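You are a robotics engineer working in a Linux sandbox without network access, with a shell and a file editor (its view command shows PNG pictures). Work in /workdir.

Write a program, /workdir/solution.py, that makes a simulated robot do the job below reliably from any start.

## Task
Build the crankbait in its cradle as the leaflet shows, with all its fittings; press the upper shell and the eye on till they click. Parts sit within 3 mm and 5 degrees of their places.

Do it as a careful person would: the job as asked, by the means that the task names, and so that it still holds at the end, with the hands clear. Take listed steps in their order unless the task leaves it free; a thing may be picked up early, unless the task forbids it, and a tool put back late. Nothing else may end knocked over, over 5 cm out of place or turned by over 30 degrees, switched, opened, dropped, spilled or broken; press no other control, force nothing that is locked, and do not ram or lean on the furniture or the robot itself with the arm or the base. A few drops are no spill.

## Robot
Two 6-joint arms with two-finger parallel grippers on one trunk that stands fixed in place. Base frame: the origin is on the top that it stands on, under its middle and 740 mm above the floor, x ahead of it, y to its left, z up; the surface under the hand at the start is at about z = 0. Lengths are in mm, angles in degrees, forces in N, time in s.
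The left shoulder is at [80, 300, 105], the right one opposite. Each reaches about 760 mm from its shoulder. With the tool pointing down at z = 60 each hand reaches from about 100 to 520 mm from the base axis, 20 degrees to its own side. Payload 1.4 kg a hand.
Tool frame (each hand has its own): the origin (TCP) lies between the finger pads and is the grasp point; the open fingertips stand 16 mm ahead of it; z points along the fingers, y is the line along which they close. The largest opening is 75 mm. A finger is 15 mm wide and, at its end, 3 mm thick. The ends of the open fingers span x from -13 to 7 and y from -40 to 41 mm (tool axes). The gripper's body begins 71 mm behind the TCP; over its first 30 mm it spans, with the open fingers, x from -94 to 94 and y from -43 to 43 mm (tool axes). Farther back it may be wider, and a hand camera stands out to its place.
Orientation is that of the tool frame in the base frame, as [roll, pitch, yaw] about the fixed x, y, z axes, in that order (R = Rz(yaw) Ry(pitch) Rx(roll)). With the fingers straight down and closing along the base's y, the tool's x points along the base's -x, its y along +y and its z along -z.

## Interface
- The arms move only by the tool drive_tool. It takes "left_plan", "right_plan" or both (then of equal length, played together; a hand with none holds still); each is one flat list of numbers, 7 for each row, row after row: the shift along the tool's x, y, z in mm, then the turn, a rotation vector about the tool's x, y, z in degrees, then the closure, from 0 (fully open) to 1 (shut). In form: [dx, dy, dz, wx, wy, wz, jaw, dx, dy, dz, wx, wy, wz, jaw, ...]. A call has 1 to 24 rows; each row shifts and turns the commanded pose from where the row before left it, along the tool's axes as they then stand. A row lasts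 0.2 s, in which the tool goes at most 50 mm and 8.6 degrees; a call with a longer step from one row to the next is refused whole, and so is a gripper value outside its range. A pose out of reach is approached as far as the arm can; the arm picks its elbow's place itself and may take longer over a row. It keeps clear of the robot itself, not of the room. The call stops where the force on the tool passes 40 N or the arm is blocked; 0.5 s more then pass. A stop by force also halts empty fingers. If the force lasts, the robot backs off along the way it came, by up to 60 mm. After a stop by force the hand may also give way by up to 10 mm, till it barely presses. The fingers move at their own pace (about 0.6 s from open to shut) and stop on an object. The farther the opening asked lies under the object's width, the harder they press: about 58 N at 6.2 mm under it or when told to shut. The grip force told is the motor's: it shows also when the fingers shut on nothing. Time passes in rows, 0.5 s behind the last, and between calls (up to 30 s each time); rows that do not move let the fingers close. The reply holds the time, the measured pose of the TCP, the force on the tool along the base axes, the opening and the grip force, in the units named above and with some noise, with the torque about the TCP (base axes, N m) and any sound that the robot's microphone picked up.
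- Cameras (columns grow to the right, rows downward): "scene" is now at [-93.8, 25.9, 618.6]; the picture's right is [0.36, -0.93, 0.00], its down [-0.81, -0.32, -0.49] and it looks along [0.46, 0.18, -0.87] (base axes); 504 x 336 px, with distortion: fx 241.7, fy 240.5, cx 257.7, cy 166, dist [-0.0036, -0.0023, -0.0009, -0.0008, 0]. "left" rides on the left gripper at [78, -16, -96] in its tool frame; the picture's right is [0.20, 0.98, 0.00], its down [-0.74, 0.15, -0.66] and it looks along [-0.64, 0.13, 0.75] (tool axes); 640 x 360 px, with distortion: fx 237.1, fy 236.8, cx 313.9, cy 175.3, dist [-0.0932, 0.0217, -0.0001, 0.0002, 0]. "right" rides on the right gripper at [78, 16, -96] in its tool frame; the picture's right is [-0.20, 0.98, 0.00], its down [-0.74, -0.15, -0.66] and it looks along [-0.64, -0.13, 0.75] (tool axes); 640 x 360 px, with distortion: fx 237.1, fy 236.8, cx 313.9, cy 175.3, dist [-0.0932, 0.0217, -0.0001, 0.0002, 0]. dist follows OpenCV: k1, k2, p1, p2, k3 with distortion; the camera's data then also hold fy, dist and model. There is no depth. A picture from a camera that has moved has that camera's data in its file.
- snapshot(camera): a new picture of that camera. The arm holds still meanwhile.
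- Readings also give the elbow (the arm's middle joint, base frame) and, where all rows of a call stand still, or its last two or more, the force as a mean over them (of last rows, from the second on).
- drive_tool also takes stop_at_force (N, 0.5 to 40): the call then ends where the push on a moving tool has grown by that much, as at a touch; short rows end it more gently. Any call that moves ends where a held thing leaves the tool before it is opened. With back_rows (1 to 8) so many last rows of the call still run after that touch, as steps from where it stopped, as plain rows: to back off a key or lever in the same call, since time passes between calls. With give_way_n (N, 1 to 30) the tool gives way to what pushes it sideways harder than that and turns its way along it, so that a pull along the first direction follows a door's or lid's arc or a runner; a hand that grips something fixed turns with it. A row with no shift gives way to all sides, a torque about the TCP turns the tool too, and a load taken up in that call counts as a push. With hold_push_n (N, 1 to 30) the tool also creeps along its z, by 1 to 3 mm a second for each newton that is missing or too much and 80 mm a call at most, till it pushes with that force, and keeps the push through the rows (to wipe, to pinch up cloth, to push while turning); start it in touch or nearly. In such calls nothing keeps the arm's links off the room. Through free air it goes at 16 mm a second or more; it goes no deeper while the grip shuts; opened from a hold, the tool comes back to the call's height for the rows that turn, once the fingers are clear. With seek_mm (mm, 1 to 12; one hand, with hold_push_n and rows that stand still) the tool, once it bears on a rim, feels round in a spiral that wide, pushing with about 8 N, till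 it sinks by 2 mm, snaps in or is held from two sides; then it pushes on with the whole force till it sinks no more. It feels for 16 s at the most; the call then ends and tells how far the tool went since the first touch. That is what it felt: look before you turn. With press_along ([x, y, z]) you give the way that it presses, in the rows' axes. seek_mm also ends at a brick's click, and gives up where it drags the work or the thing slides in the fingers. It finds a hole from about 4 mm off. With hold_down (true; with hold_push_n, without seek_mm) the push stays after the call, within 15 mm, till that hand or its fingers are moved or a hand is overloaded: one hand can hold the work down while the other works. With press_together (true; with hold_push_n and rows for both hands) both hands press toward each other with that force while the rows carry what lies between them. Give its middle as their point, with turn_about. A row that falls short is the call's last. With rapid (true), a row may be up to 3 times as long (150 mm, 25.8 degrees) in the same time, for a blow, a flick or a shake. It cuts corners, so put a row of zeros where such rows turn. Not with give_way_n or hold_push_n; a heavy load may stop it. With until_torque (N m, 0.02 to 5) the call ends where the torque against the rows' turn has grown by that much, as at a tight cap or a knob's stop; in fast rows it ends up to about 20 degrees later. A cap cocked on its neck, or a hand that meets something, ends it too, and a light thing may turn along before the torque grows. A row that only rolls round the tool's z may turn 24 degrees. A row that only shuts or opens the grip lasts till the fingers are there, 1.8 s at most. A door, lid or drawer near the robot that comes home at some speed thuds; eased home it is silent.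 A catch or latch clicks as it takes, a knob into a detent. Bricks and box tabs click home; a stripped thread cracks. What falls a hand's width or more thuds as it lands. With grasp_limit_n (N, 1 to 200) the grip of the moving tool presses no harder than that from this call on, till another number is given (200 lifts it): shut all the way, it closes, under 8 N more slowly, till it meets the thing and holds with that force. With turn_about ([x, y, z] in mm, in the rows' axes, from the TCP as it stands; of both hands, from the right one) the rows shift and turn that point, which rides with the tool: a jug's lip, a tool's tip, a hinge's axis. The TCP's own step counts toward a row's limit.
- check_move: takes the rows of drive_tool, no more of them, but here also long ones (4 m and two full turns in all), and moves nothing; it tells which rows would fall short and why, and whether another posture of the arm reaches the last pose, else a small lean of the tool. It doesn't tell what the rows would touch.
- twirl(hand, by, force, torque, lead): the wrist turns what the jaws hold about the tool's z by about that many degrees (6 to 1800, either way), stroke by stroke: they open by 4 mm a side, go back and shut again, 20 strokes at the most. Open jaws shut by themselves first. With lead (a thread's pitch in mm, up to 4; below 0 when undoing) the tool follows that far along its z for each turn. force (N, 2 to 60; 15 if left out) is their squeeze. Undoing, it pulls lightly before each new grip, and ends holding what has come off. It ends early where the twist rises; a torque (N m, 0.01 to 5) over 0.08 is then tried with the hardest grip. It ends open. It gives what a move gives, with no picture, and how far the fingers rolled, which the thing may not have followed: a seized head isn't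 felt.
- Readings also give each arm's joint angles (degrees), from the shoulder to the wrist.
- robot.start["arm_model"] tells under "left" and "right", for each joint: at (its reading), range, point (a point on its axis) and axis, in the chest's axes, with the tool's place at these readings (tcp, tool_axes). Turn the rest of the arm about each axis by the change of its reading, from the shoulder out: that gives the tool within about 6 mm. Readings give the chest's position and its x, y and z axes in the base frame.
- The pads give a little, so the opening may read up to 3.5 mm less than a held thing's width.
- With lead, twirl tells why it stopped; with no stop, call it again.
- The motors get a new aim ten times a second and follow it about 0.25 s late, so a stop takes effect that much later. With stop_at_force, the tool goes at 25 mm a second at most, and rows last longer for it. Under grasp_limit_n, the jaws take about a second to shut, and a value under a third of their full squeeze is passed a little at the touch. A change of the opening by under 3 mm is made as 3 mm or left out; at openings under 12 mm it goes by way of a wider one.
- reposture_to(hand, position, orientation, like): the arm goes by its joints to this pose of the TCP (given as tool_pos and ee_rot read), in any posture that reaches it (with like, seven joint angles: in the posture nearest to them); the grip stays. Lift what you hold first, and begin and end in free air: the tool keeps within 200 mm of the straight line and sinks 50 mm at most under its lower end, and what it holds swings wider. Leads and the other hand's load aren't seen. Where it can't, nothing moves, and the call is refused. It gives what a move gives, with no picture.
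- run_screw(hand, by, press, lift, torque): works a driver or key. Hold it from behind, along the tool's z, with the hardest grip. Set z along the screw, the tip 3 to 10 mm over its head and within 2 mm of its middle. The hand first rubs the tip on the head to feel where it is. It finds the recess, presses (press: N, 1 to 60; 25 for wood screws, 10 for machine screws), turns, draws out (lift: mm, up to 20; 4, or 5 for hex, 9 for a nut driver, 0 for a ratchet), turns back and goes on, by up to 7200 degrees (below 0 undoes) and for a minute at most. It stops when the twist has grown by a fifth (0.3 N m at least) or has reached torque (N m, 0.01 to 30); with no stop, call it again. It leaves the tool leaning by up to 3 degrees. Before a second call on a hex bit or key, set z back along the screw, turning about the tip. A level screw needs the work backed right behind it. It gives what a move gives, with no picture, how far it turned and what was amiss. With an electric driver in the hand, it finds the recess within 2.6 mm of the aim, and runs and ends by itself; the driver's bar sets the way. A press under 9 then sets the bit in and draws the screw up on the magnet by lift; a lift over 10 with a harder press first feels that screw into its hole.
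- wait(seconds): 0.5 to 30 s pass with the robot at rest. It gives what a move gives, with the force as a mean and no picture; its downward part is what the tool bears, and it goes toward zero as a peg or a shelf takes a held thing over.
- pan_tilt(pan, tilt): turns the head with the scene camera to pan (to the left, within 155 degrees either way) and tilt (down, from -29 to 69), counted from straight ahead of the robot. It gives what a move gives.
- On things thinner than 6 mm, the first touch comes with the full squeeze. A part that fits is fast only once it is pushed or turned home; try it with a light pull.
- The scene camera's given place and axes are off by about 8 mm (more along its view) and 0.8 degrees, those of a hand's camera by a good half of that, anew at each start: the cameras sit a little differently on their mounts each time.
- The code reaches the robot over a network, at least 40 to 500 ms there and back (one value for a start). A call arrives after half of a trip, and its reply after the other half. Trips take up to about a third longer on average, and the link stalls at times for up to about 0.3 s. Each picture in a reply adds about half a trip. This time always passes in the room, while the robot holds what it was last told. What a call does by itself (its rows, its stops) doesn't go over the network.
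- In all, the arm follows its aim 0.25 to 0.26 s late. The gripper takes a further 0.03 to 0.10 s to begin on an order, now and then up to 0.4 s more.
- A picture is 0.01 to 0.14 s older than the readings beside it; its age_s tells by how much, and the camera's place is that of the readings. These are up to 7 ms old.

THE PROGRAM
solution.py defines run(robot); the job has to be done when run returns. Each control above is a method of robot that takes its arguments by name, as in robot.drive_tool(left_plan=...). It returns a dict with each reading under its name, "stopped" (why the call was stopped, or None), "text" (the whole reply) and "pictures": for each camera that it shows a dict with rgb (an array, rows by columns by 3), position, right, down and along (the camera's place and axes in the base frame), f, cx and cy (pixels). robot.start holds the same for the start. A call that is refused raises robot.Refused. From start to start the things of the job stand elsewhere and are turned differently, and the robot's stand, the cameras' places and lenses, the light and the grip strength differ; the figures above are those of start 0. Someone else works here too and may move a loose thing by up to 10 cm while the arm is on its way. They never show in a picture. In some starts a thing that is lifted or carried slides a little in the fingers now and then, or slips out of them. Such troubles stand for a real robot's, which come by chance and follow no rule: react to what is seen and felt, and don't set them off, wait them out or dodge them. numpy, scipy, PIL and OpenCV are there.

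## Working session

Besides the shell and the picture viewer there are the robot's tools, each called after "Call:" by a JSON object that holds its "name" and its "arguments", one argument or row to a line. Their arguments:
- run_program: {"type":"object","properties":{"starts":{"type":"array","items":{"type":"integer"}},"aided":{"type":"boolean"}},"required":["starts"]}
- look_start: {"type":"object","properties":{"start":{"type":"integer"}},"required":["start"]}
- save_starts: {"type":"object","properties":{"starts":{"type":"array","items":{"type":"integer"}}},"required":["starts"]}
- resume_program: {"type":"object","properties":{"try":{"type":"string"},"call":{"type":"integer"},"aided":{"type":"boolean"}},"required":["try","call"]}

Start 0 reads:
clock: 0.0
left_tool_pos: [397.3, 294.4, 115.7]
left_ee_rot: [-179.2, -0.7, -179.9]
left_contact_force: [1.4, 0.1, -0.2]
left_moment: [0.01, -0.01, -0.01]
left_opening: 75.0
left_grasp_force: 0.1
left_joint angles: [0.5, 25.1, 0.0, 76.1, 79.4, 89.2, 0.6]
left_elbow: [192.0, 299.0, 344.2]
right_tool_pos: [398.4, -295.1, 120.7]
right_ee_rot: [179.5, -1.2, 179.6]
right_contact_force: [-0.4, 0.4, -0.7]
right_moment: [-0.01, -0.03, -0.01]
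right_opening: 75.0
right_grasp_force: 0.1
right_joint angles: [0.5, 26.0, 0.0, 73.8, 81.5, 89.4, 0.8]
right_elbow: [195.9, -299.0, 342.0]
chest position: [0.0, 0.0, 105.0]
chest axes: [[1.0, 0.0, 0.0], [0.0, 1.0, 0.0], [0.0, 0.0, 1.0]]
head pan, tilt: [21.4, 60.7]
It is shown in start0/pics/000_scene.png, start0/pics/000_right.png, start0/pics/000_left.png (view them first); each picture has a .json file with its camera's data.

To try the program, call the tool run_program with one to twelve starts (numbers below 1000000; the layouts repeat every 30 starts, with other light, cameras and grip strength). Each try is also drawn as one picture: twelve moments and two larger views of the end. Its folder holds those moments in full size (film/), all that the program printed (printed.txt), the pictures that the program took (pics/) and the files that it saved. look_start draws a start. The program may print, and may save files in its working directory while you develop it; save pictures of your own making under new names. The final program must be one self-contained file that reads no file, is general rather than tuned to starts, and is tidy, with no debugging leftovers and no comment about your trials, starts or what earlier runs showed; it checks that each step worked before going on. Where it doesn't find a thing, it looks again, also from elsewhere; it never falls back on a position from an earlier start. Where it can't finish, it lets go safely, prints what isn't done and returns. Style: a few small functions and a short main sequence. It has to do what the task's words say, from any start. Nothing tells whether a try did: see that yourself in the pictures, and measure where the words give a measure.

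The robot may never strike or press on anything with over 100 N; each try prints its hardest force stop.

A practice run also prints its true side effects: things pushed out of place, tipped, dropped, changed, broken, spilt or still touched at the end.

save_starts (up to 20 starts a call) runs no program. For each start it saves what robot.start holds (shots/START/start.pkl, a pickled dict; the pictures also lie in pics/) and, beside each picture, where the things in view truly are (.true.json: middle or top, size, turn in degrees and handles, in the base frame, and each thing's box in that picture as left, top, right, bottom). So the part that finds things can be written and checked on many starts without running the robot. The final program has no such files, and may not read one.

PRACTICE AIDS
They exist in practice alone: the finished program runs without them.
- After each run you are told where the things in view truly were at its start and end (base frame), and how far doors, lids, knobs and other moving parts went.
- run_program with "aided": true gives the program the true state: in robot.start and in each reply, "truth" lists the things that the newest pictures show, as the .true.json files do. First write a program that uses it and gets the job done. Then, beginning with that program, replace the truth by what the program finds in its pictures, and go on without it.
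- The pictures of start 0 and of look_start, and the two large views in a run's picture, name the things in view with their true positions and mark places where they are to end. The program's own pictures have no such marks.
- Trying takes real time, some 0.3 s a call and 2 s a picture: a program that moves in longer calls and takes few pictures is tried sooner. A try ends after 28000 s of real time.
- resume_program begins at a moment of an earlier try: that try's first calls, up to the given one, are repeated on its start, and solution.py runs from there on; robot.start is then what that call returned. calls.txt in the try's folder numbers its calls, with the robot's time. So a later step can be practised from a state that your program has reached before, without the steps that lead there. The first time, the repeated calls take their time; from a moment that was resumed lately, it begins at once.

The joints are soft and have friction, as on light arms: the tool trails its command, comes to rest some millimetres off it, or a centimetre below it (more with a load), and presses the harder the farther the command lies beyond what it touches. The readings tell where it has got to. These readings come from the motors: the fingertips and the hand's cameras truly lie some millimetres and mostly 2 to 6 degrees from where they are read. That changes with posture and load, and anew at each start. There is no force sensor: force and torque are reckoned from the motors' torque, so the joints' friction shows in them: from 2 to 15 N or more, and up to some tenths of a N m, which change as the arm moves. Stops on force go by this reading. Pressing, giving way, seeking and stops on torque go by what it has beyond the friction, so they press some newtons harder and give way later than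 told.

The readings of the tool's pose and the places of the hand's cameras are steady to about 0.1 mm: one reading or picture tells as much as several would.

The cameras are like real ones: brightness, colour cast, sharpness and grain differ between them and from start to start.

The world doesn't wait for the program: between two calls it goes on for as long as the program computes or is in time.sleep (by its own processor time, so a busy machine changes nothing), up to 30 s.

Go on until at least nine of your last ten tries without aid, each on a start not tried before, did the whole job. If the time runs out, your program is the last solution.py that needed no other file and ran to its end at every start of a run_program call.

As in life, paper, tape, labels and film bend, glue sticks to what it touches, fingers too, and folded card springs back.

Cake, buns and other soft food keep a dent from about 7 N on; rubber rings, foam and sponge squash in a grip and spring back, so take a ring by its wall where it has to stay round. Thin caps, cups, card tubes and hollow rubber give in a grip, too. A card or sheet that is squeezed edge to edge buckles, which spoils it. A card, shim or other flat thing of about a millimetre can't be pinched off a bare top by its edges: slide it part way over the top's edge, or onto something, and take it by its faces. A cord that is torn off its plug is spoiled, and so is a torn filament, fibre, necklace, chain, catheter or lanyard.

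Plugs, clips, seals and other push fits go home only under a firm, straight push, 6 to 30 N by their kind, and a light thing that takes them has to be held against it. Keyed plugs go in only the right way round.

```bash
cd /workdir; ls -laR . | head -50; cat start0/pics/*.json; nproc; free -g; python3 -c "import cv2, scipy, numpy; print(cv2.__version__, scipy.__version__, numpy.__version__)"; pip list 2>/dev/null
```

```text
.:
total 16
drwxr-xr-x  4 agent agent 4096 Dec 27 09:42 .
drwxr-xr-x 22 root  root  4096 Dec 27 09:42 ..
drwxr-xr-x  2 agent agent 4096 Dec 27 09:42 pics
drwxr-xr-x  3 agent agent 4096 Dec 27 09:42 start0

./pics:
total 8
drwxr-xr-x 2 agent agent 4096 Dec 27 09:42 .
drwxr-xr-x 4 agent agent 4096 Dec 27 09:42 ..

./start0:
total 12
drwxr-xr-x 3 agent agent 4096 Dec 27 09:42 .
drwxr-xr-x 4 agent agent 4096 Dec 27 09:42 ..
drwxr-xr-x 2 agent agent 4096 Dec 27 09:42 pics

./start0/pics:
total 932
drwxr-xr-x 2 agent agent   4096 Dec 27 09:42 .
drwxr-xr-x 3 agent agent   4096 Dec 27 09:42 ..
-rw-r--r-- 1 agent agent    274 Jan  1  1970 000_left.json
-rw-r--r-- 1 agent agent 371279 Jan  1  1970 000_left.png
-rw-r--r-- 1 agent agent    274 Jan  1  1970 000_right.json
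-rw-r--r-- 1 agent agent 311370 Jan  1  1970 000_right.png
-rw-r--r-- 1 agent agent    275 Jan  1  1970 000_scene.json
-rw-r--r-- 1 agent agent 243000 Jan  1  1970 000_scene.png
{"position": [320.1, 278.7, 212.4], "right": [-0.2039, 0.9789, -0.0124], "down": [0.7456, 0.1636, 0.646], "along": [0.6344, 0.1225, -0.7632], "f": 237.1, "cx": 313.9, "cy": 175.3, "fy": 236.8, "dist": [-0.0932, 0.0217, -0.0001, 0.0002, 0], "model": "radial", "age_s": 0.047}{"position": [321.7, -279.3, 219.4], "right": [0.2095, 0.9778, 0.0049], "down": [0.7505, -0.164, 0.6401], "along": [0.6267, -0.1305, -0.7683], "f": 237.1, "cx": 313.9, "cy": 175.3, "fy": 236.8, "dist": [-0.0932, 0.0217, -0.0001, 0.0002, 0], "model": "radial", "age_s": 0.02}{"position": [-93.8, 25.9, 618.6], "right": [0.3646, -0.9312, 0.0], "down": [-0.8118, -0.3178, -0.4898], "along": [0.4561, 0.1786, -0.8718], "f": 241.7, "cx": 257.7, "cy": 166.0, "fy": 240.5, "dist": [-0.0036, -0.0023, -0.0009, -0.0008, 0], "model": "radial", "age_s": 0.017}2
               total        used        free      shared  buff/cache   available
Mem:               3           0           3           0           0           3
Swap:              0           0           0
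4.12.0 1.16.1 2.3.5
```

View /workdir/start0/pics/000_scene.png

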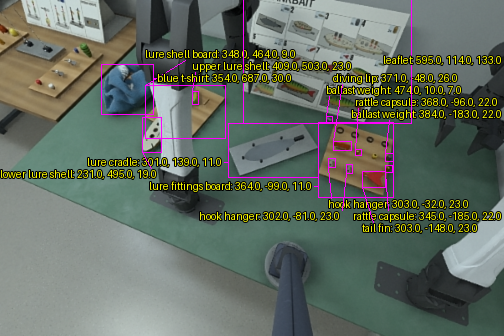

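View /workdir/start0/pics/000_right.png

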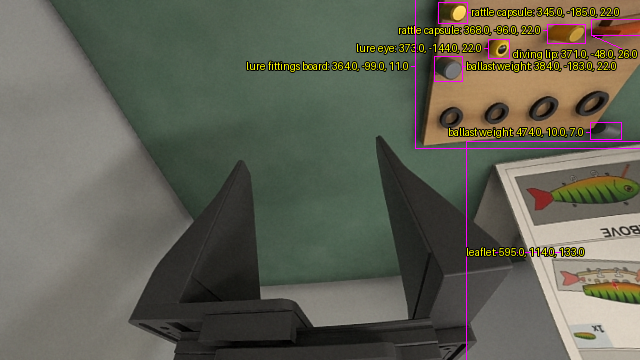

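View /workdir/start0/pics/000_left.png

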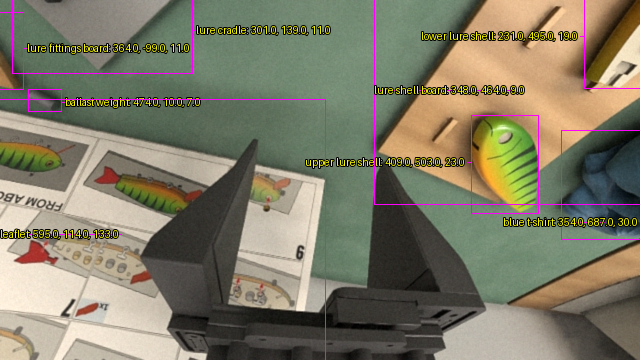

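Call:
{"name": "save_starts", "arguments": {
  "starts": [0,1,2,3,4,5,6,7,8,9,10,11,12,13,14,15,16,17,18,19]
}}

```text
shots/0: start.pkl, pics/000_scene.true.json, pics/000_right.true.json, pics/000_left.true.json
shots/1: start.pkl, pics/000_scene.true.json, pics/000_right.true.json, pics/000_left.true.json
shots/2: start.pkl, pics/000_scene.true.json, pics/000_right.true.json, pics/000_left.true.json
shots/3: start.pkl, pics/000_scene.true.json, pics/000_right.true.json, pics/000_left.true.json
shots/4: start.pkl, pics/000_scene.true.json, pics/000_right.true.json, pics/000_left.true.json
shots/5: start.pkl, pics/000_scene.true.json, pics/000_right.true.json, pics/000_left.true.json
shots/6: start.pkl, pics/000_scene.true.json, pics/000_right.true.json, pics/000_left.true.json
shots/7: start.pkl, pics/000_scene.true.json, pics/000_right.true.json, pics/000_left.true.json
shots/8: start.pkl, pics/000_scene.true.json, pics/000_right.true.json, pics/000_left.true.json
shots/9: start.pkl, pics/000_scene.true.json, pics/000_right.true.json, pics/000_left.true.json
shots/10: start.pkl, pics/000_scene.true.json, pics/000_right.true.json, pics/000_left.true.json
shots/11: start.pkl, pics/000_scene.true.json, pics/000_right.true.json, pics/000_left.true.json
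shots/12: start.pkl, pics/000_scene.true.json, pics/000_right.true.json, pics/000_left.true.json
shots/13: start.pkl, pics/000_scene.true.json, pics/000_right.true.json, pics/000_left.true.json
shots/14: start.pkl, pics/000_scene.true.json, pics/000_right.true.json, pics/000_left.true.json
shots/15: start.pkl, pics/000_scene.true.json, pics/000_right.true.json, pics/000_left.true.json
shots/16: start.pkl, pics/000_scene.true.json, pics/000_right.true.json, pics/000_left.true.json
shots/17: start.pkl, pics/000_scene.true.json, pics/000_right.true.json, pics/000_left.true.json
shots/18: start.pkl, pics/000_scene.true.json, pics/000_right.true.json, pics/000_left.true.json
shots/19: start.pkl, pics/000_scene.true.json, pics/000_right.true.json, pics/000_left.true.json
```

Call:
{"name": "look_start", "arguments": {
  "start": 1
}}

```text
clock: 0.0
left_tool_pos: [397.7, 294.7, 115.3]
left_ee_rot: [-179.4, -0.6, -179.8]
left_contact_force: [0.4, 0.0, 0.8]
left_moment: [0.02, 0.02, -0.03]
left_opening: 75.1
left_grasp_force: 0.1
left_joint angles: [0.5, 25.2, 0.0, 76.0, 79.4, 89.4, 0.7]
left_elbow: [192.0, 298.9, 344.1]
right_tool_pos: [398.2, -294.4, 120.7]
right_ee_rot: [179.3, -1.3, 179.9]
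right_contact_force: [0.5, 0.2, 0.1]
right_moment: [-0.01, -0.01, 0.02]
right_opening: 75.1
right_grasp_force: 0.1
right_joint angles: [0.5, 26.0, 0.0, 73.7, 81.6, 89.3, 0.6]
right_elbow: [196.0, -299.0, 341.9]
chest position: [-0.1, -0.1, 105.1]
chest axes: [[1.0, 0.0, 0.0], [0.0, 1.0, 0.0], [0.0, 0.0, 1.0]]
head pan, tilt: [5.4, 56.4]
pictures: runs/002_start1/pics/000_scene.png, runs/002_start1/pics/000_right.png, runs/002_start1/pics/000_left.png
```

```bash
cd /workdir; ls shots/0 shots/0/pics; cat shots/0/pics/000_scene.true.json; echo; cat shots/0/pics/000_right.true.json; echo; python3 -c "
import pickle
d=pickle.load(open('shots/0/start.pkl','rb'))
for k,v in d.items():
    if k=='pictures':
        for c,p in v.items(): print(c,{a:(b if a!='rgb' else b.shape) for a,b in p.items()})
    else: print(k,repr(v))
"
```

```text
shots/0:
pics
start.pkl

shots/0/pics:
000_left.json
000_left.png
000_left.true.json
000_right.json
000_right.png
000_right.true.json
000_scene.json
000_scene.png
000_scene.true.json
{"time_s": 0.0, "things": [{"name": "lure cradle", "centre": [301.0, 139.0, 11.0], "size": [250.0, 100.0, 21.0], "yaw": -46.0, "tilt": 0, "foot_top_z": [0.0, 21.0], "box": [228, 123, 318, 177]}, {"name": "lower lure shell", "centre": [231.0, 495.0, 19.0], "size": [160.0, 54.0, 19.0], "yaw": 2.0, "tilt": 7, "foot_top_z": [-1.0, 39.0], "box": [142, 117, 161, 152]}, {"name": "ballast weight", "centre": [384.0, -183.0, 22.0], "size": [14.0, 14.0, 20.0], "yaw": 37.0, "tilt": 0, "foot_top_z": [12.0, 32.0], "box": [385, 153, 393, 161]}, {"name": "rattle capsule", "centre": [368.0, -96.0, 22.0], "size": [11.0, 11.0, 20.0], "yaw": -30.0, "tilt": 0, "foot_top_z": [12.0, 32.0], "box": [355, 149, 361, 155]}, {"name": "hook hanger", "centre": [303.0, -32.0, 23.0], "size": [16.0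, 26.0, 2.0], "yaw": -91.0, "tilt": 0, "foot_top_z": [22.0, 25.0], "box": [328, 158, 335, 167]}, {"name": "ballast weight", "centre": [474.0, 10.0, 7.0], "size": [14.0, 14.0, 20.0], "yaw": 156.0, "tilt": 90, "foot_top_z": [-3.0, 17.0], "box": [326, 116, 332, 123]}, {"name": "rattle capsule", "centre": [345.0, -185.0, 22.0], "size": [11.0, 11.0, 20.0], "yaw": -15.0, "tilt": 0, "foot_top_z": [12.0, 32.0], "box": [385, 165, 392, 172]}, {"name": "hook hanger", "centre": [302.0, -81.0, 23.0], "size": [16.0, 26.0, 2.0], "yaw": -91.0, "tilt": 0, "foot_top_z": [22.0, 25.0], "box": [346, 164, 352, 173]}, {"name": "diving lip", "centre": [371.0, -48.0, 26.0], "size": [48.0, 3.0, 28.0], "yaw": -91.0, "tilt": 0, "foot_top_z": [12.0, 40.0], "box": [333, 141, 351, 150]}, {"name": "tail fin", "centre": [303.0, -148.0, 23.0], "size": [59.0, 44.0, 3.0], "yaw": -91.0, "tilt": 0, "foot_top_z": [22.0, 25.0], "box": [362, 171, 385, 187]}, {"name": "upper lure shell", "centre": [409.0, 503.0, 23.0], "size": [160.0, 54.0, 14.0], "yaw": 58.0, "tilt": 5, "foot_top_z": [9.0, 37.0], "box": [192, 91, 198, 104]}, {"name": "lure eye", "centre": [373.0, -144.0, 22.0], "size": [12.0, 12.0, 8.0], "yaw": -91.0, "tilt": 0, "foot_top_z": [18.0, 26.0]}, {"name": "lure shell board", "centre": [348.0, 464.0, 9.0], "size": [180.0, 200.0, 18.0], "yaw": -98.0, "tilt": 0, "foot_top_z": [0.0, 18.0], "box": [145, 85, 225, 138]}, {"name": "lure fittings board", "centre": [364.0, -99.0, 11.0], "size": [180.0, 200.0, 22.0], "yaw": -91.0, "tilt": 0, "foot_top_z": [0.0, 22.0], "box": [318, 122, 393, 197]}, {"name": "leaflet", "centre": [595.0, 114.0, 133.0], "size": [420.0, 193.0, 265.0], "yaw": -88.0, "tilt": 0, "foot_top_z": [0.0, 265.0], "box": [243, -8, 411, 123]}, {"name": "blue t-shirt", "centre": [354.0, 687.0, 30.0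], "corners": [[233.0, 682.0, 13.0], [374.0, 593.0, 2.0], [459.0, 719.0, 7.0], [395.0, 803.0, 10.0]], "top_z": 99.0, "own_corners": [[388.0, 800.0, 3.0], [296.0, 692.0, 2.0], [311.0, 678.0, 14.0], [429.0, 726.0, 1.0]], "lies_open": 0.19, "neck": [325.0, 624.0, 5.0], "box": [101, 64, 153, 114]}]}
{"time_s": 0.0, "things": [{"name": "lure cradle", "centre": [301.0, 139.0, 11.0], "size": [250.0, 100.0, 21.0], "yaw": -46.0, "tilt": 0, "foot_top_z": [0.0, 21.0]}, {"name": "lower lure shell", "centre": [231.0, 495.0, 19.0], "size": [160.0, 54.0, 19.0], "yaw": 2.0, "tilt": 7, "foot_top_z": [-1.0, 39.0]}, {"name": "ballast weight", "centre": [384.0, -183.0, 22.0], "size": [14.0, 14.0, 20.0], "yaw": 37.0, "tilt": 0, "foot_top_z": [12.0, 32.0], "box": [434, 56, 462, 81]}, {"name": "rattle capsule", "centre": [368.0, -96.0, 22.0], "size": [11.0, 11.0, 20.0], "yaw": -30.0, "tilt": 0, "foot_top_z": [12.0, 32.0], "box": [547, 24, 585, 43]}, {"name": "hook hanger", "centre": [303.0, -32.0, 23.0], "size": [16.0, 26.0, 2.0], "yaw": -91.0, "tilt": 0, "foot_top_z": [22.0, 25.0]}, {"name": "ballast weight", "centre": [474.0, 10.0, 7.0], "size": [14.0, 14.0, 20.0], "yaw": 156.0, "tilt": 90, "foot_top_z": [-3.0, 17.0], "box": [590, 122, 621, 139]}, {"name": "rattle capsule", "centre": [345.0, -185.0, 22.0], "size": [11.0, 11.0, 20.0], "yaw": -15.0, "tilt": 0, "foot_top_z": [12.0, 32.0], "box": [438, 2, 467, 23]}, {"name": "hook hanger", "centre": [302.0, -81.0, 23.0], "size": [16.0, 26.0, 2.0], "yaw": -91.0, "tilt": 0, "foot_top_z": [22.0, 25.0]}, {"name": "diving lip", "centre": [371.0, -48.0, 26.0], "size": [48.0, 3.0, 28.0], "yaw": -91.0, "tilt": 0, "foot_top_z": [12.0, 40.0], "box": [591, 19, 651, 35]}, {"name": "tail fin", "centre": [303.0, -148.0, 23.0], "size": [59.0, 44.0, 3.0], "yaw":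 -91.0, "tilt": 0, "foot_top_z": [22.0, 25.0]}, {"name": "upper lure shell", "centre": [409.0, 503.0, 23.0], "size": [160.0, 54.0, 14.0], "yaw": 58.0, "tilt": 5, "foot_top_z": [9.0, 37.0]}, {"name": "lure eye", "centre": [373.0, -144.0, 22.0], "size": [12.0, 12.0, 8.0], "yaw": -91.0, "tilt": 0, "foot_top_z": [18.0, 26.0], "box": [488, 39, 509, 58]}, {"name": "lure shell board", "centre": [348.0, 464.0, 9.0], "size": [180.0, 200.0, 18.0], "yaw": -98.0, "tilt": 0, "foot_top_z": [0.0, 18.0]}, {"name": "lure fittings board", "centre": [364.0, -99.0, 11.0], "size": [180.0, 200.0, 22.0], "yaw": -91.0, "tilt": 0, "foot_top_z": [0.0, 22.0], "box": [415, -16, 654, 148]}, {"name": "leaflet", "centre": [595.0, 114.0, 133.0], "size": [420.0, 193.0, 265.0], "yaw": -88.0, "tilt": 0, "foot_top_z": [0.0, 265.0], "box": [466, 141, 654, 365]}, {"name": "blue t-shirt", "centre": [354.0, 687.0, 30.0], "corners": [[233.0, 682.0, 13.0], [374.0, 593.0, 2.0], [459.0, 719.0, 7.0], [395.0, 803.0, 10.0]], "top_z": 99.0, "own_corners": [[388.0, 800.0, 3.0], [296.0, 692.0, 2.0], [311.0, 678.0, 14.0], [429.0, 726.0, 1.0]], "lies_open": 0.19, "neck": [325.0, 624.0, 5.0]}]}
stopped None
text 'clock: 0.0\nleft_tool_pos: [397.3, 294.4, 115.7]\nleft_ee_rot: [-179.2, -0.7, -179.9]\nleft_contact_force: [1.4, 0.1, -0.2]\nleft_moment: [0.01, -0.01, -0.01]\nleft_opening: 75.0\nleft_grasp_force: 0.1\nleft_joint angles: [0.5, 25.1, 0.0, 76.1, 79.4, 89.2, 0.6]\nleft_elbow: [192.0, 299.0, 344.2]\nright_tool_pos: [398.4, -295.1, 120.7]\nright_ee_rot: [179.5, -1.2, 179.6]\nright_contact_force: [-0.4, 0.4, -0.7]\nright_moment: [-0.01, -0.03, -0.01]\nright_opening: 75.0\nright_grasp_force: 0.1\nright_joint angles: [0.5, 26.0, 0.0, 73.8, 81.5, 89.4, 0.8]\nright_elbow: [195.9, -299.0, 342.0]\nchest position: [0.0, 0.0,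 105.0]\nchest axes: [[1.0, 0.0, 0.0], [0.0, 1.0, 0.0], [0.0, 0.0, 1.0]]\nhead pan, tilt: [21.4, 60.7]'
clock 0.0
left_tool_pos [397.3, 294.4, 115.7]
left_ee_rot [-179.2, -0.7, -179.9]
left_contact_force [1.4, 0.1, -0.2]
left_moment [0.01, -0.01, -0.01]
left_opening 75.0
left_grasp_force 0.1
left_joint angles [0.5, 25.1, 0.0, 76.1, 79.4, 89.2, 0.6]
left_elbow [192.0, 299.0, 344.2]
right_tool_pos [398.4, -295.1, 120.7]
right_ee_rot [179.5, -1.2, 179.6]
right_contact_force [-0.4, 0.4, -0.7]
right_moment [-0.01, -0.03, -0.01]
right_opening 75.0
right_grasp_force 0.1
right_joint angles [0.5, 26.0, 0.0, 73.8, 81.5, 89.4, 0.8]
right_elbow [195.9, -299.0, 342.0]
chest position [0.0, 0.0, 105.0]
chest axes [[1.0, 0.0, 0.0], [0.0, 1.0, 0.0], [0.0, 0.0, 1.0]]
head pan, tilt [21.4, 60.7]
scene {'position': array([-93.8,  25.9, 618.6]), 'right': array([ 0.3646, -0.9312,  0.    ]), 'down': array([-0.8118, -0.3178, -0.4898]), 'along': array([ 0.4561,  0.1786, -0.8718]), 'f': 241.7, 'cx': 257.7, 'cy': 166.0, 'fy': 240.5, 'dist': array([-0.0036, -0.0023, -0.0009, -0.0008,  0.    ]), 'model': 'radial', 'age_s': 0.017, 'rgb': (336, 504, 3)}
right {'position': array([ 321.7, -279.3,  219.4]), 'right': array([0.2095, 0.9778, 0.0049]), 'down': array([ 0.7505, -0.164 ,  0.6401]), 'along': array([ 0.6267, -0.1305, -0.7683]), 'f': 237.1, 'cx': 313.9, 'cy': 175.3, 'fy': 236.8, 'dist': array([-0.0932,  0.0217, -0.0001,  0.0002,  0.    ]), 'model': 'radial', 'age_s': 0.02, 'rgb': (360, 640, 3)}
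left {'position': array([320.1, 278.7, 212.4]), 'right': array([-0.2039,  0.9789, -0.0124]), 'down': array([0.7456, 0.1636, 0.646 ]), 'along': array([ 0.6344,  0.1225, -0.7632]), 'f': 237.1, 'cx': 313.9, 'cy': 175.3, 'fy': 236.8, 'dist': array([-0.0932,  0.0217, -0.0001,  0.0002,  0.    ]), 'model': 'radial', 'age_s': 0.047, 'rgb': (360, 640, 3)}
arm_model {'left': {'at': [0.48, 25.07, 0.0, 76.14, 79.44, 89.16, 0.57], 'range': [[-148.0, 173.0], [-88.0, 118.0], [0.0, 0.0], [2.0, 175.0], [-88.0, 88.0], [2.0, 178.0], [-118.0, 118.0]], 'point': [[60.0, 300.0, -40.9], [80.0, 299.8, 0.0], [80.0, 299.8, 0.0], [191.9, 298.9, 239.2], [443.9, 296.7, 250.4], [482.5, 296.4, 175.9], [442.6, 296.2, 141.1]], 'axis': [[0.0, 0.0, -1.0], [0.0085, 1.0, 0.0], [0.0, 0.0, 0.0], [0.0085, 1.0, 0.0], [0.0085, 1.0, 0.0], [0.9999, -0.0085, -0.0114], [0.0115, 0.0146, 0.9998]], 'slides': [False, False, False, False, False, False, False], 'tcp': [397.1, 294.3, 10.6], 'tool_axes': [[-0.9999, -0.0014, 0.0116], [-0.0016, 0.9999, -0.0146], [-0.0115, -0.0146, -0.9998]]}, 'right': {'at': [0.46, 25.97, 0.0, 73.75, 81.45, 89.45, 0.82], 'range': [[-148.0, 173.0], [-88.0, 118.0], [0.0, 0.0], [2.0, 175.0], [-88.0, 88.0], [2.0, 178.0], [-118.0, 118.0]], 'point': [[60.0, -300.0, -40.9], [80.0, -299.8, 0.0], [80.0, -299.8, 0.0], [195.6, -298.9, 237.4], [447.2, -296.9, 255.1], [485.2, -296.6, 180.3], [445.0, -296.6, 145.8]], 'axis': [[0.0, 0.0, 1.0], [-0.0079, 1.0, 0.0], [0.0, 0.0, 0.0], [-0.0079, 1.0, 0.0], [-0.0079, 1.0, 0.0], [-0.9998, -0.0079, 0.0206], [-0.0207, 0.0095, -0.9997]], 'slides': [False, False, False, False, False, False, False], 'tcp': [398.3, -295.1, 15.8], 'tool_axes': [[-0.9998, 0.0063, 0.0207], [0.0065, 0.9999, 0.0094], [-0.0207, 0.0095, -0.9997]]}}
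```

Call:
{"name": "save_starts", "arguments": {
  "starts": [20,21,22,23,24,25,26,27,28,29]
}}

```text
start 20: the simulator could not run this start; take another
shots/21: start.pkl, pics/000_scene.true.json, pics/000_right.true.json, pics/000_left.true.json
shots/22: start.pkl, pics/000_scene.true.json, pics/000_right.true.json, pics/000_left.true.json
shots/23: start.pkl, pics/000_scene.true.json, pics/000_right.true.json, pics/000_left.true.json
shots/24: start.pkl, pics/000_scene.true.json, pics/000_right.true.json, pics/000_left.true.json
shots/25: start.pkl, pics/000_scene.true.json, pics/000_right.true.json, pics/000_left.true.json
shots/26: start.pkl, pics/000_scene.true.json, pics/000_right.true.json, pics/000_left.true.json
shots/27: start.pkl, pics/000_scene.true.json, pics/000_right.true.json, pics/000_left.true.json
shots/28: start.pkl, pics/000_scene.true.json, pics/000_right.true.json, pics/000_left.true.json
shots/29: start.pkl, pics/000_scene.true.json, pics/000_right.true.json, pics/000_left.true.json
```

View /workdir/runs/002_start1/pics/000_scene.png

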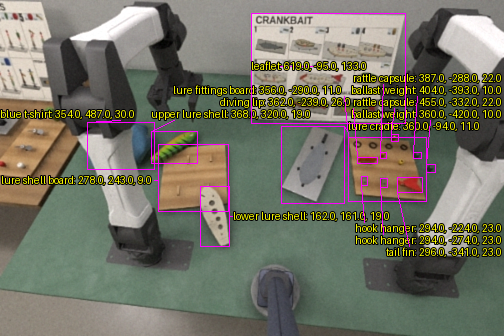

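```bash
cd /workdir; cat > tab.py <<'E'
import json,glob,os
for s in range(30):
    p=f'shots/{s}/pics/000_scene.true.json'
    if not os.path.exists(p): continue
    th={}
    print('== start',s)
    T=json.load(open(p))['things']
    for t in sorted(T,key=lambda t:t['name']):
        print('   %-22s'%t['name'],t.get('centre'),t.get('size'),'yaw',t.get('yaw'),'tilt',t.get('tilt'),t.get('foot_top_z'), {k:v for k,v in t.items() if k not in('name','centre','size','yaw','tilt','foot_top_z','box','corners','own_corners','neck')} or '')
E
python3 tab.py | sed 's/\.0//g' | head -150
```

```text
== start 0
   ballast weight         [384, -183, 22] [14, 14, 20] yaw 37 tilt 0 [12, 32] 
   ballast weight         [474, 10, 7] [14, 14, 20] yaw 156 tilt 90 [-3, 17] 
   blue t-shirt           [354, 687, 30] None yaw None tilt None None {'top_z': 99, 'lies_open': 0.19}
   diving lip             [371, -48, 26] [48, 3, 28] yaw -91 tilt 0 [12, 40] 
   hook hanger            [303, -32, 23] [16, 26, 2] yaw -91 tilt 0 [22, 25] 
   hook hanger            [302, -81, 23] [16, 26, 2] yaw -91 tilt 0 [22, 25] 
   leaflet                [595, 114, 133] [420, 193, 265] yaw -88 tilt 0 [0, 265] 
   lower lure shell       [231, 495, 19] [160, 54, 19] yaw 2 tilt 7 [-1, 39] 
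   lure cradle            [301, 139, 11] [250, 100, 21] yaw -46 tilt 0 [0, 21] 
   lure eye               [373, -144, 22] [12, 12, 8] yaw -91 tilt 0 [18, 26] 
   lure fittings board    [364, -99, 11] [180, 200, 22] yaw -91 tilt 0 [0, 22] 
   lure shell board       [348, 464, 9] [180, 200, 18] yaw -98 tilt 0 [0, 18] 
   rattle capsule         [368, -96, 22] [11, 11, 20] yaw -30 tilt 0 [12, 32] 
   rattle capsule         [345, -185, 22] [11, 11, 20] yaw -15 tilt 0 [12, 32] 
   tail fin               [303, -148, 23] [59, 44, 3] yaw -91 tilt 0 [22, 25] 
   upper lure shell       [409, 503, 23] [160, 54, 14] yaw 58 tilt 5 [9, 37] 
== start 1
   ballast weight         [360, -420, 10] [14, 14, 20] yaw 92 tilt 180 [0, 20] 
   ballast weight         [404, -393, 10] [14, 14, 20] yaw -161 tilt 0 [0, 20] 
   blue t-shirt           [354, 487, 30] None yaw None tilt None None {'top_z': 99, 'lies_open': 0.19}
   diving lip             [362, -239, 26] [48, 3, 28] yaw -90 tilt 0 [12, 40] 
   hook hanger            [294, -224, 23] [16, 26, 2] yaw -90 tilt 0 [22, 25] 
   hook hanger            [294, -274, 23] [16, 26, 2] yaw -90 tilt 0 [22, 25] 
   leaflet                [619, -95, 133] [420, 193, 265] yaw -87 tilt 0 [0, 265] 
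   lower lure shell       [162, 161, 19] [160, 54, 19] yaw -152 tilt 7 [0, 38] 
   lure cradle            [360, -94, 11] [250, 100, 21] yaw -21 tilt 0 [0, 21] 
   lure eye               [366, -335, 22] [12, 12, 8] yaw -90 tilt 0 [18, 26] 
   lure fittings board    [356, -290, 11] [180, 200, 22] yaw -90 tilt 0 [0, 22] 
   lure shell board       [278, 243, 9] [180, 200, 18] yaw -78 tilt 0 [0, 18] 
   rattle capsule         [455, -332, 22] [11, 11, 20] yaw -152 tilt 0 [12, 32] 
   rattle capsule         [387, -288, 22] [11, 11, 20] yaw -112 tilt 0 [12, 32] 
   tail fin               [296, -341, 23] [59, 44, 3] yaw -90 tilt 0 [22, 25] 
   upper lure shell       [368, 320, 19] [160, 54, 14] yaw 146 tilt 11 [-3, 40] 
== start 2
   ballast weight         [376, -116, 22] [14, 14, 20] yaw -157 tilt 0 [12, 32] 
   ballast weight         [349, -130, 22] [14, 14, 20] yaw -98 tilt 0 [12, 32] 
   blue t-shirt           [354, 687, 30] None yaw None tilt None None {'top_z': 99, 'lies_open': 0.19}
   diving lip             [328, -79, 26] [48, 3, 28] yaw -89 tilt 0 [12, 40] 
   hook hanger            [259, -65, 23] [16, 26, 2] yaw -89 tilt 0 [22, 25] 
   hook hanger            [260, -115, 23] [16, 26, 2] yaw -89 tilt 0 [22, 25] 
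   leaflet                [605, 64, 133] [420, 193, 265] yaw -87 tilt 0 [0, 265] 
   lower lure shell       [424, 496, 24] [160, 54, 19] yaw 75 tilt 8 [10, 39] 
   lure cradle            [316, 188, 11] [250, 100, 21] yaw -117 tilt 0 [0, 21] 
   lure eye               [334, -175, 22] [12, 12, 8] yaw -89 tilt 0 [18, 26] 
   lure fittings board    [323, -130, 11] [180, 200, 22] yaw -89 tilt 0 [0, 22] 
   lure shell board       [394, 448, 9] [180, 200, 18] yaw -103 tilt 0 [0, 18] 
   rattle capsule         [417, 14, 10] [11, 11, 20] yaw 39 tilt 0 [0, 20] 
   rattle capsule         [468, -188, 10] [11, 11, 20] yaw 28 tilt 0 [0, 20] 
   tail fin               [264, -182, 23] [59, 44, 3] yaw -89 tilt 0 [22, 25] 
   upper lure shell       [520, 481, 15] [160, 54, 14] yaw 69 tilt 18 [-4, 33] 
== start 3
   ballast weight         [231, -311, 10] [14, 14, 20] yaw -148 tilt 0 [0, 20] 
   ballast weight         [354, -202, 22] [14, 14, 20] yaw 48 tilt 0 [12, 32] 
   blue t-shirt           [354, 487, 30] None yaw None tilt None None {'top_z': 99, 'lies_open': 0.19}
   diving lip             [385, -200, 26] [48, 3, 28] yaw -96 tilt 0 [12, 40] 
   hook hanger            [319, -178, 23] [16, 26, 2] yaw -96 tilt 0 [22, 25] 
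   hook hanger            [314, -228, 23] [16, 26, 2] yaw -96 tilt 0 [22, 25] 
   leaflet                [614, -121, 133] [420, 193, 265] yaw -91 tilt 0 [0, 265] 
   lower lure shell       [149, 185, 22] [160, 54, 19] yaw -86 tilt 0 [12, 31] 
   lure cradle            [354, -40, 11] [250, 100, 21] yaw -4 tilt 0 [0, 21] 
   lure eye               [379, -296, 22] [12, 12, 8] yaw -96 tilt 0 [18, 26] 
   lure fittings board    [374, -250, 11] [180, 200, 22] yaw -96 tilt 0 [0, 22] 
   lure shell board       [264, 216, 9] [180, 200, 18] yaw -113 tilt 0 [0, 18] 
   rattle capsule         [450, -390, 10] [11, 11, 20] yaw 90 tilt 0 [0, 20] 
   rattle capsule         [441, -253, 22] [11, 11, 20] yaw -84 tilt 0 [12, 32] 
   tail fin               [309, -294, 23] [59, 44, 3] yaw -96 tilt 0 [22, 25] 
   upper lure shell       [345, 208, 23] [160, 54, 14] yaw 109 tilt 9 [4, 42] 
== start 4
   ballast weight         [474, -43, 10] [14, 14, 20] yaw 139 tilt 0 [0, 20] 
   ballast weight         [442, -145, 22] [14, 14, 20] yaw -164 tilt 0 [12, 32] 
   blue t-shirt           [354, 687, 30] None yaw None tilt None None {'top_z': 99, 'lies_open': 0.19}
   diving lip             [373, -60, 26] [48, 3, 28] yaw -83 tilt 0 [12, 40] 
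   hook hanger            [304, -53, 23] [16, 26, 2] yaw -83 tilt 0 [22, 25] 
   hook hanger            [310, -103, 23] [16, 26, 2] yaw -83 tilt 0 [22, 25] 
   leaflet                [606, 225, 133] [420, 193, 265] yaw -89 tilt 0 [0, 265] 
   lower lure shell       [151, 461, 22] [160, 54, 19] yaw -121 tilt 0 [12, 31] 
   lure cradle            [291, 218, 11] [250, 100, 21] yaw 8 tilt 0 [0, 21] 
   lure eye               [389, -155, 22] [12, 12, 8] yaw -83 tilt 0 [18, 26] 
   lure fittings board    [373, -111, 11] [180, 200, 22] yaw -83 tilt 0 [0, 22] 
   lure shell board       [256, 430, 9] [180, 200, 18] yaw -80 tilt 0 [0, 18] 
   rattle capsule         [379, -190, 22] [11, 11, 20] yaw 64 tilt 0 [12, 32] 
   rattle capsule         [319, -21, 10] [11, 11, 20] yaw -149 tilt 0 [0, 20] 
   tail fin               [320, -169, 23] [59, 44, 3] yaw -83 tilt 0 [22, 25] 
   upper lure shell       [310, 503, 21] [160, 54, 14] yaw -99 tilt 5 [7, 36] 
== start 5
   ballast weight         [310, 13, 10] [14, 14, 20] yaw -63 tilt 0 [0, 20] 
   ballast weight         [471, 8, 10] [14, 14, 20] yaw -45 tilt 0 [0, 20] 
   blue t-shirt           [354, 687, 30] None yaw None tilt None None {'top_z': 99, 'lies_open': 0.19}
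   diving lip             [381, -63, 26] [48, 3, 28] yaw -93 tilt 0 [12, 40] 
   hook hanger            [313, -44, 23] [16, 26, 2] yaw -93 tilt 0 [22, 25] 
   hook hanger            [311, -94, 23] [16, 26, 2] yaw -93 tilt 0 [22, 25] 
   leaflet                [606, 213, 133] [420, 193, 265] yaw -89 tilt 0 [0, 265] 
   lower lure shell       [185, 517, 16] [160, 54, 19] yaw -107 tilt 19 [-2, 34] 
   lure cradle            [313, 184, 11] [250, 100, 21] yaw 87 tilt 0 [0, 21] 
   lure eye               [380, -159, 22] [12, 12, 8] yaw -93 tilt 0 [18, 26] 
   lure fittings board    [372, -114, 11] [180, 200, 22] yaw -93 tilt 0 [0, 22] 
   lure shell board       [288, 451, 9] [180, 200, 18] yaw -106 tilt 0 [0, 18] 
   rattle capsule         [356, -92, 22] [11, 11, 20] yaw 167 tilt 0 [12, 32] 
   rattle capsule         [470, -127, 22] [11, 11, 20] yaw -46 tilt 0 [12, 32] 
   tail fin               [310, -161, 23] [59, 44, 3] yaw -93 tilt 0 [22, 25] 
   upper lure shell       [377, 463, 22] [160, 54, 14] yaw 76 tilt 9 [10, 34] 
== start 6
   ballast weight         [386, -399, 22] [14, 14, 20] yaw -68 tilt 0 [12, 32] 
   ballast weight         [484, -468, 10] [14, 14, 20] yaw -74 tilt 0 [0, 20] 
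   blue t-shirt           [354, 387, 30] None yaw None tilt None None {'top_z': 99, 'lies_open': 0.19}
   diving lip             [376, -350, 26] [48, 3, 28] yaw -88 tilt 0 [12, 40] 
   hook hanger            [307, -338, 23] [16, 26, 2] yaw -88 tilt 0 [22, 25] 
   hook hanger            [309, -388, 23] [16, 26, 2] yaw -88 tilt 0 [22, 25] 
   leaflet                [598, -223, 133] [420, 193, 265] yaw -90 tilt 0 [0, 265] 
   lower lure shell       [138, 102, 10] [160, 54, 19] yaw 85 tilt 0 [0, 19] 
   lure cradle            [317, -150, 11] [250, 100, 21] yaw 40 tilt 0 [0, 21] 
   lure eye               [384, -446, 22] [12, 12, 8] yaw -88 tilt 0 [18, 26] 
   lure fittings board    [372, -401, 11] [180, 200, 22] yaw -88 tilt 0 [0, 22] 
   lure shell board       [267, 154, 9] [180, 200, 18] yaw -89 tilt 0 [0, 18] 
   rattle capsule         [351, -392, 22] [11, 11, 20] yaw 168 tilt 0 [12, 32] 
   striped lure body      [443, 640, 36] [26, 26, 48] yaw -90 tilt 0 [12, 60] 
   tail fin               [314, -454, 23] [59, 44, 3] yaw -88 tilt 0 [22, 25] 
   upper lure shell       [367, 210, 19] [160, 54, 14] yaw -37 tilt 0 [12, 26] 
== start 7
   ballast weight         [335, -208, 22] [14, 14, 20] yaw -55 tilt 0 [12, 32] 
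   ballast weight         [421, -102, 10] [14, 14, 20] yaw -48 tilt 0 [0, 20] 
   blue t-shirt           [304, 637, 30] None yaw None tilt None None {'top_z': 99, 'lies_open': 0.19}
   diving lip             [351, -115, 26] [48, 3, 28] yaw -122 tilt 0 [12, 40] 
   leaflet                [578, 119, 133] [420, 193, 265] yaw -89 tilt 0 [0, 265] 
   lower lure shell       [313, 498, 17] [160, 54, 19] yaw -13 tilt 18 [-3, 36] 
   lure cradle            [277, 186, 11] [250, 100, 21] yaw 0 tilt 0 [0, 21] 
   lure fittings board    [319, -155, 11] [180, 200, 22] yaw -122 tilt 0 [0, 22] 
   lure shell board       [309, 391, 9] [180, 200, 18] yaw -99 tilt 0 [0, 18] 
   rattle capsule         [385, -82, 10] [11, 11, 20] yaw -153 tilt 0 [0, 20] 
   tail fin               [242, -167, 23] [59, 44, 3] yaw -122 tilt 0 [22, 25] 
   upper lure shell       [328, 336, 24] [160, 54, 14] yaw 81 tilt 10 [12, 35] 
== start 8
   ballast weight         [383, -67, 22] [14, 14, 20] yaw 169 tilt 0 [12, 32] 
   ballast weight         [343, -182, 10] [14, 14, 20] yaw -170 tilt 0 [0, 20] 
   blue t-shirt           [354, 687, 30] None yaw None tilt None None {'top_z': 99, 'lies_open': 0.19}
   diving lip             [354, -32, 26] [48, 3, 28] yaw -92 tilt 0 [12, 40] 
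   hook hanger            [286, -14, 23] [16, 26, 2] yaw -92 tilt 0 [22, 25] 
   hook hanger            [284, -64, 23] [16, 26, 2] yaw -92 tilt 0 [22, 25] 
   leaflet                [620, 106, 133] [420, 193, 265] yaw -89 tilt 0 [0, 265] 
   lower lure shell       [163, 494, 16] [160, 54, 19] yaw -107 tilt 16 [-2, 33] 
   lure cradle            [325, 256, 11] [250, 100, 21] yaw -179 tilt 0 [0, 21] 
   lure eye               [354, -128, 22] [12, 12, 8] yaw -92 tilt 0 [18, 26] 
   lure fittings board    [346, -83, 11] [180, 200, 22] yaw -92 tilt 0 [0, 22] 
   lure shell board       [280, 463, 9] [180, 200, 18] yaw -109 tilt 0 [0, 18] 
   rattle capsule         [466, -41, 10] [11, 11, 20] yaw -180 tilt 0 [0, 20] 
   rattle capsule         [230, -77, 5] [11, 11, 20] yaw -132 tilt 90 [-1, 12] 
   tail fin               [284, -131, 23] [59, 44, 3] yaw -92 tilt 0 [22, 25] 
   upper lure shell       [360, 422, 21] [160, 54, 14] yaw -65 tilt 9 [2, 40] 
== start 9Traceback (most recent call last):
  File "/workdir/tab.py", line 9, in <module>
    print('   %-22s'%t['name'],t.get('centre'),t.get('size'),'yaw',t.get('yaw'),'tilt',t.get('tilt'),t.get('foot_top_z'), {k:v for k,v in t.items() if k not in('name','centre','size','yaw','tilt','foot_top_z','box','corners','own_corners','neck')} or '')
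    ~~~~~^^^^^^^^^^^^^^^^^^^^^^^^^^^^^^^^^^^^^^^^^^^^^^^^^^^^^^^^^^^^^^^^^^^^^^^^^^^^^^^^^^^^^^^^^^^^^^^^^^^^^^^^^^^^^^^^^^^^^^^^^^^^^^^^^^^^^^^^^^^^^^^^^^^^^^^^^^^^^^^^^^^^^^^^^^^^^^^^^^^^^^^^^^^^^^^^^^^^^^^^^^^^^^^^^^^^^^^^^^^^^^^^^^^^^^^^^^^^^^^^^^^^^
BrokenPipeError: [Errno 32] Broken pipe
```

```bash
cd /workdir; mkdir -p v; python3 -c "
import cv2,numpy as np,os
ss=[s for s in range(30) if os.path.exists(f'shots/{s}/start.pkl')]
for k in range(0,len(ss),9):
    ims=[]
    for s in ss[k:k+9]:
        im=cv2.imread(f'shots/{s}/pics/000_scene.png'); cv2.putText(im,str(s),(5,325),0,0.8,(0,0,255),2); ims.append(im)
    while len(ims)<9: ims.append(np.zeros_like(ims[0]))
    cv2.imwrite(f'v/scenes{k//9}.png',np.vstack([np.hstack(ims[i:i+3]) for i in (0,3,6)]))
"
```

```text
(no output)
```

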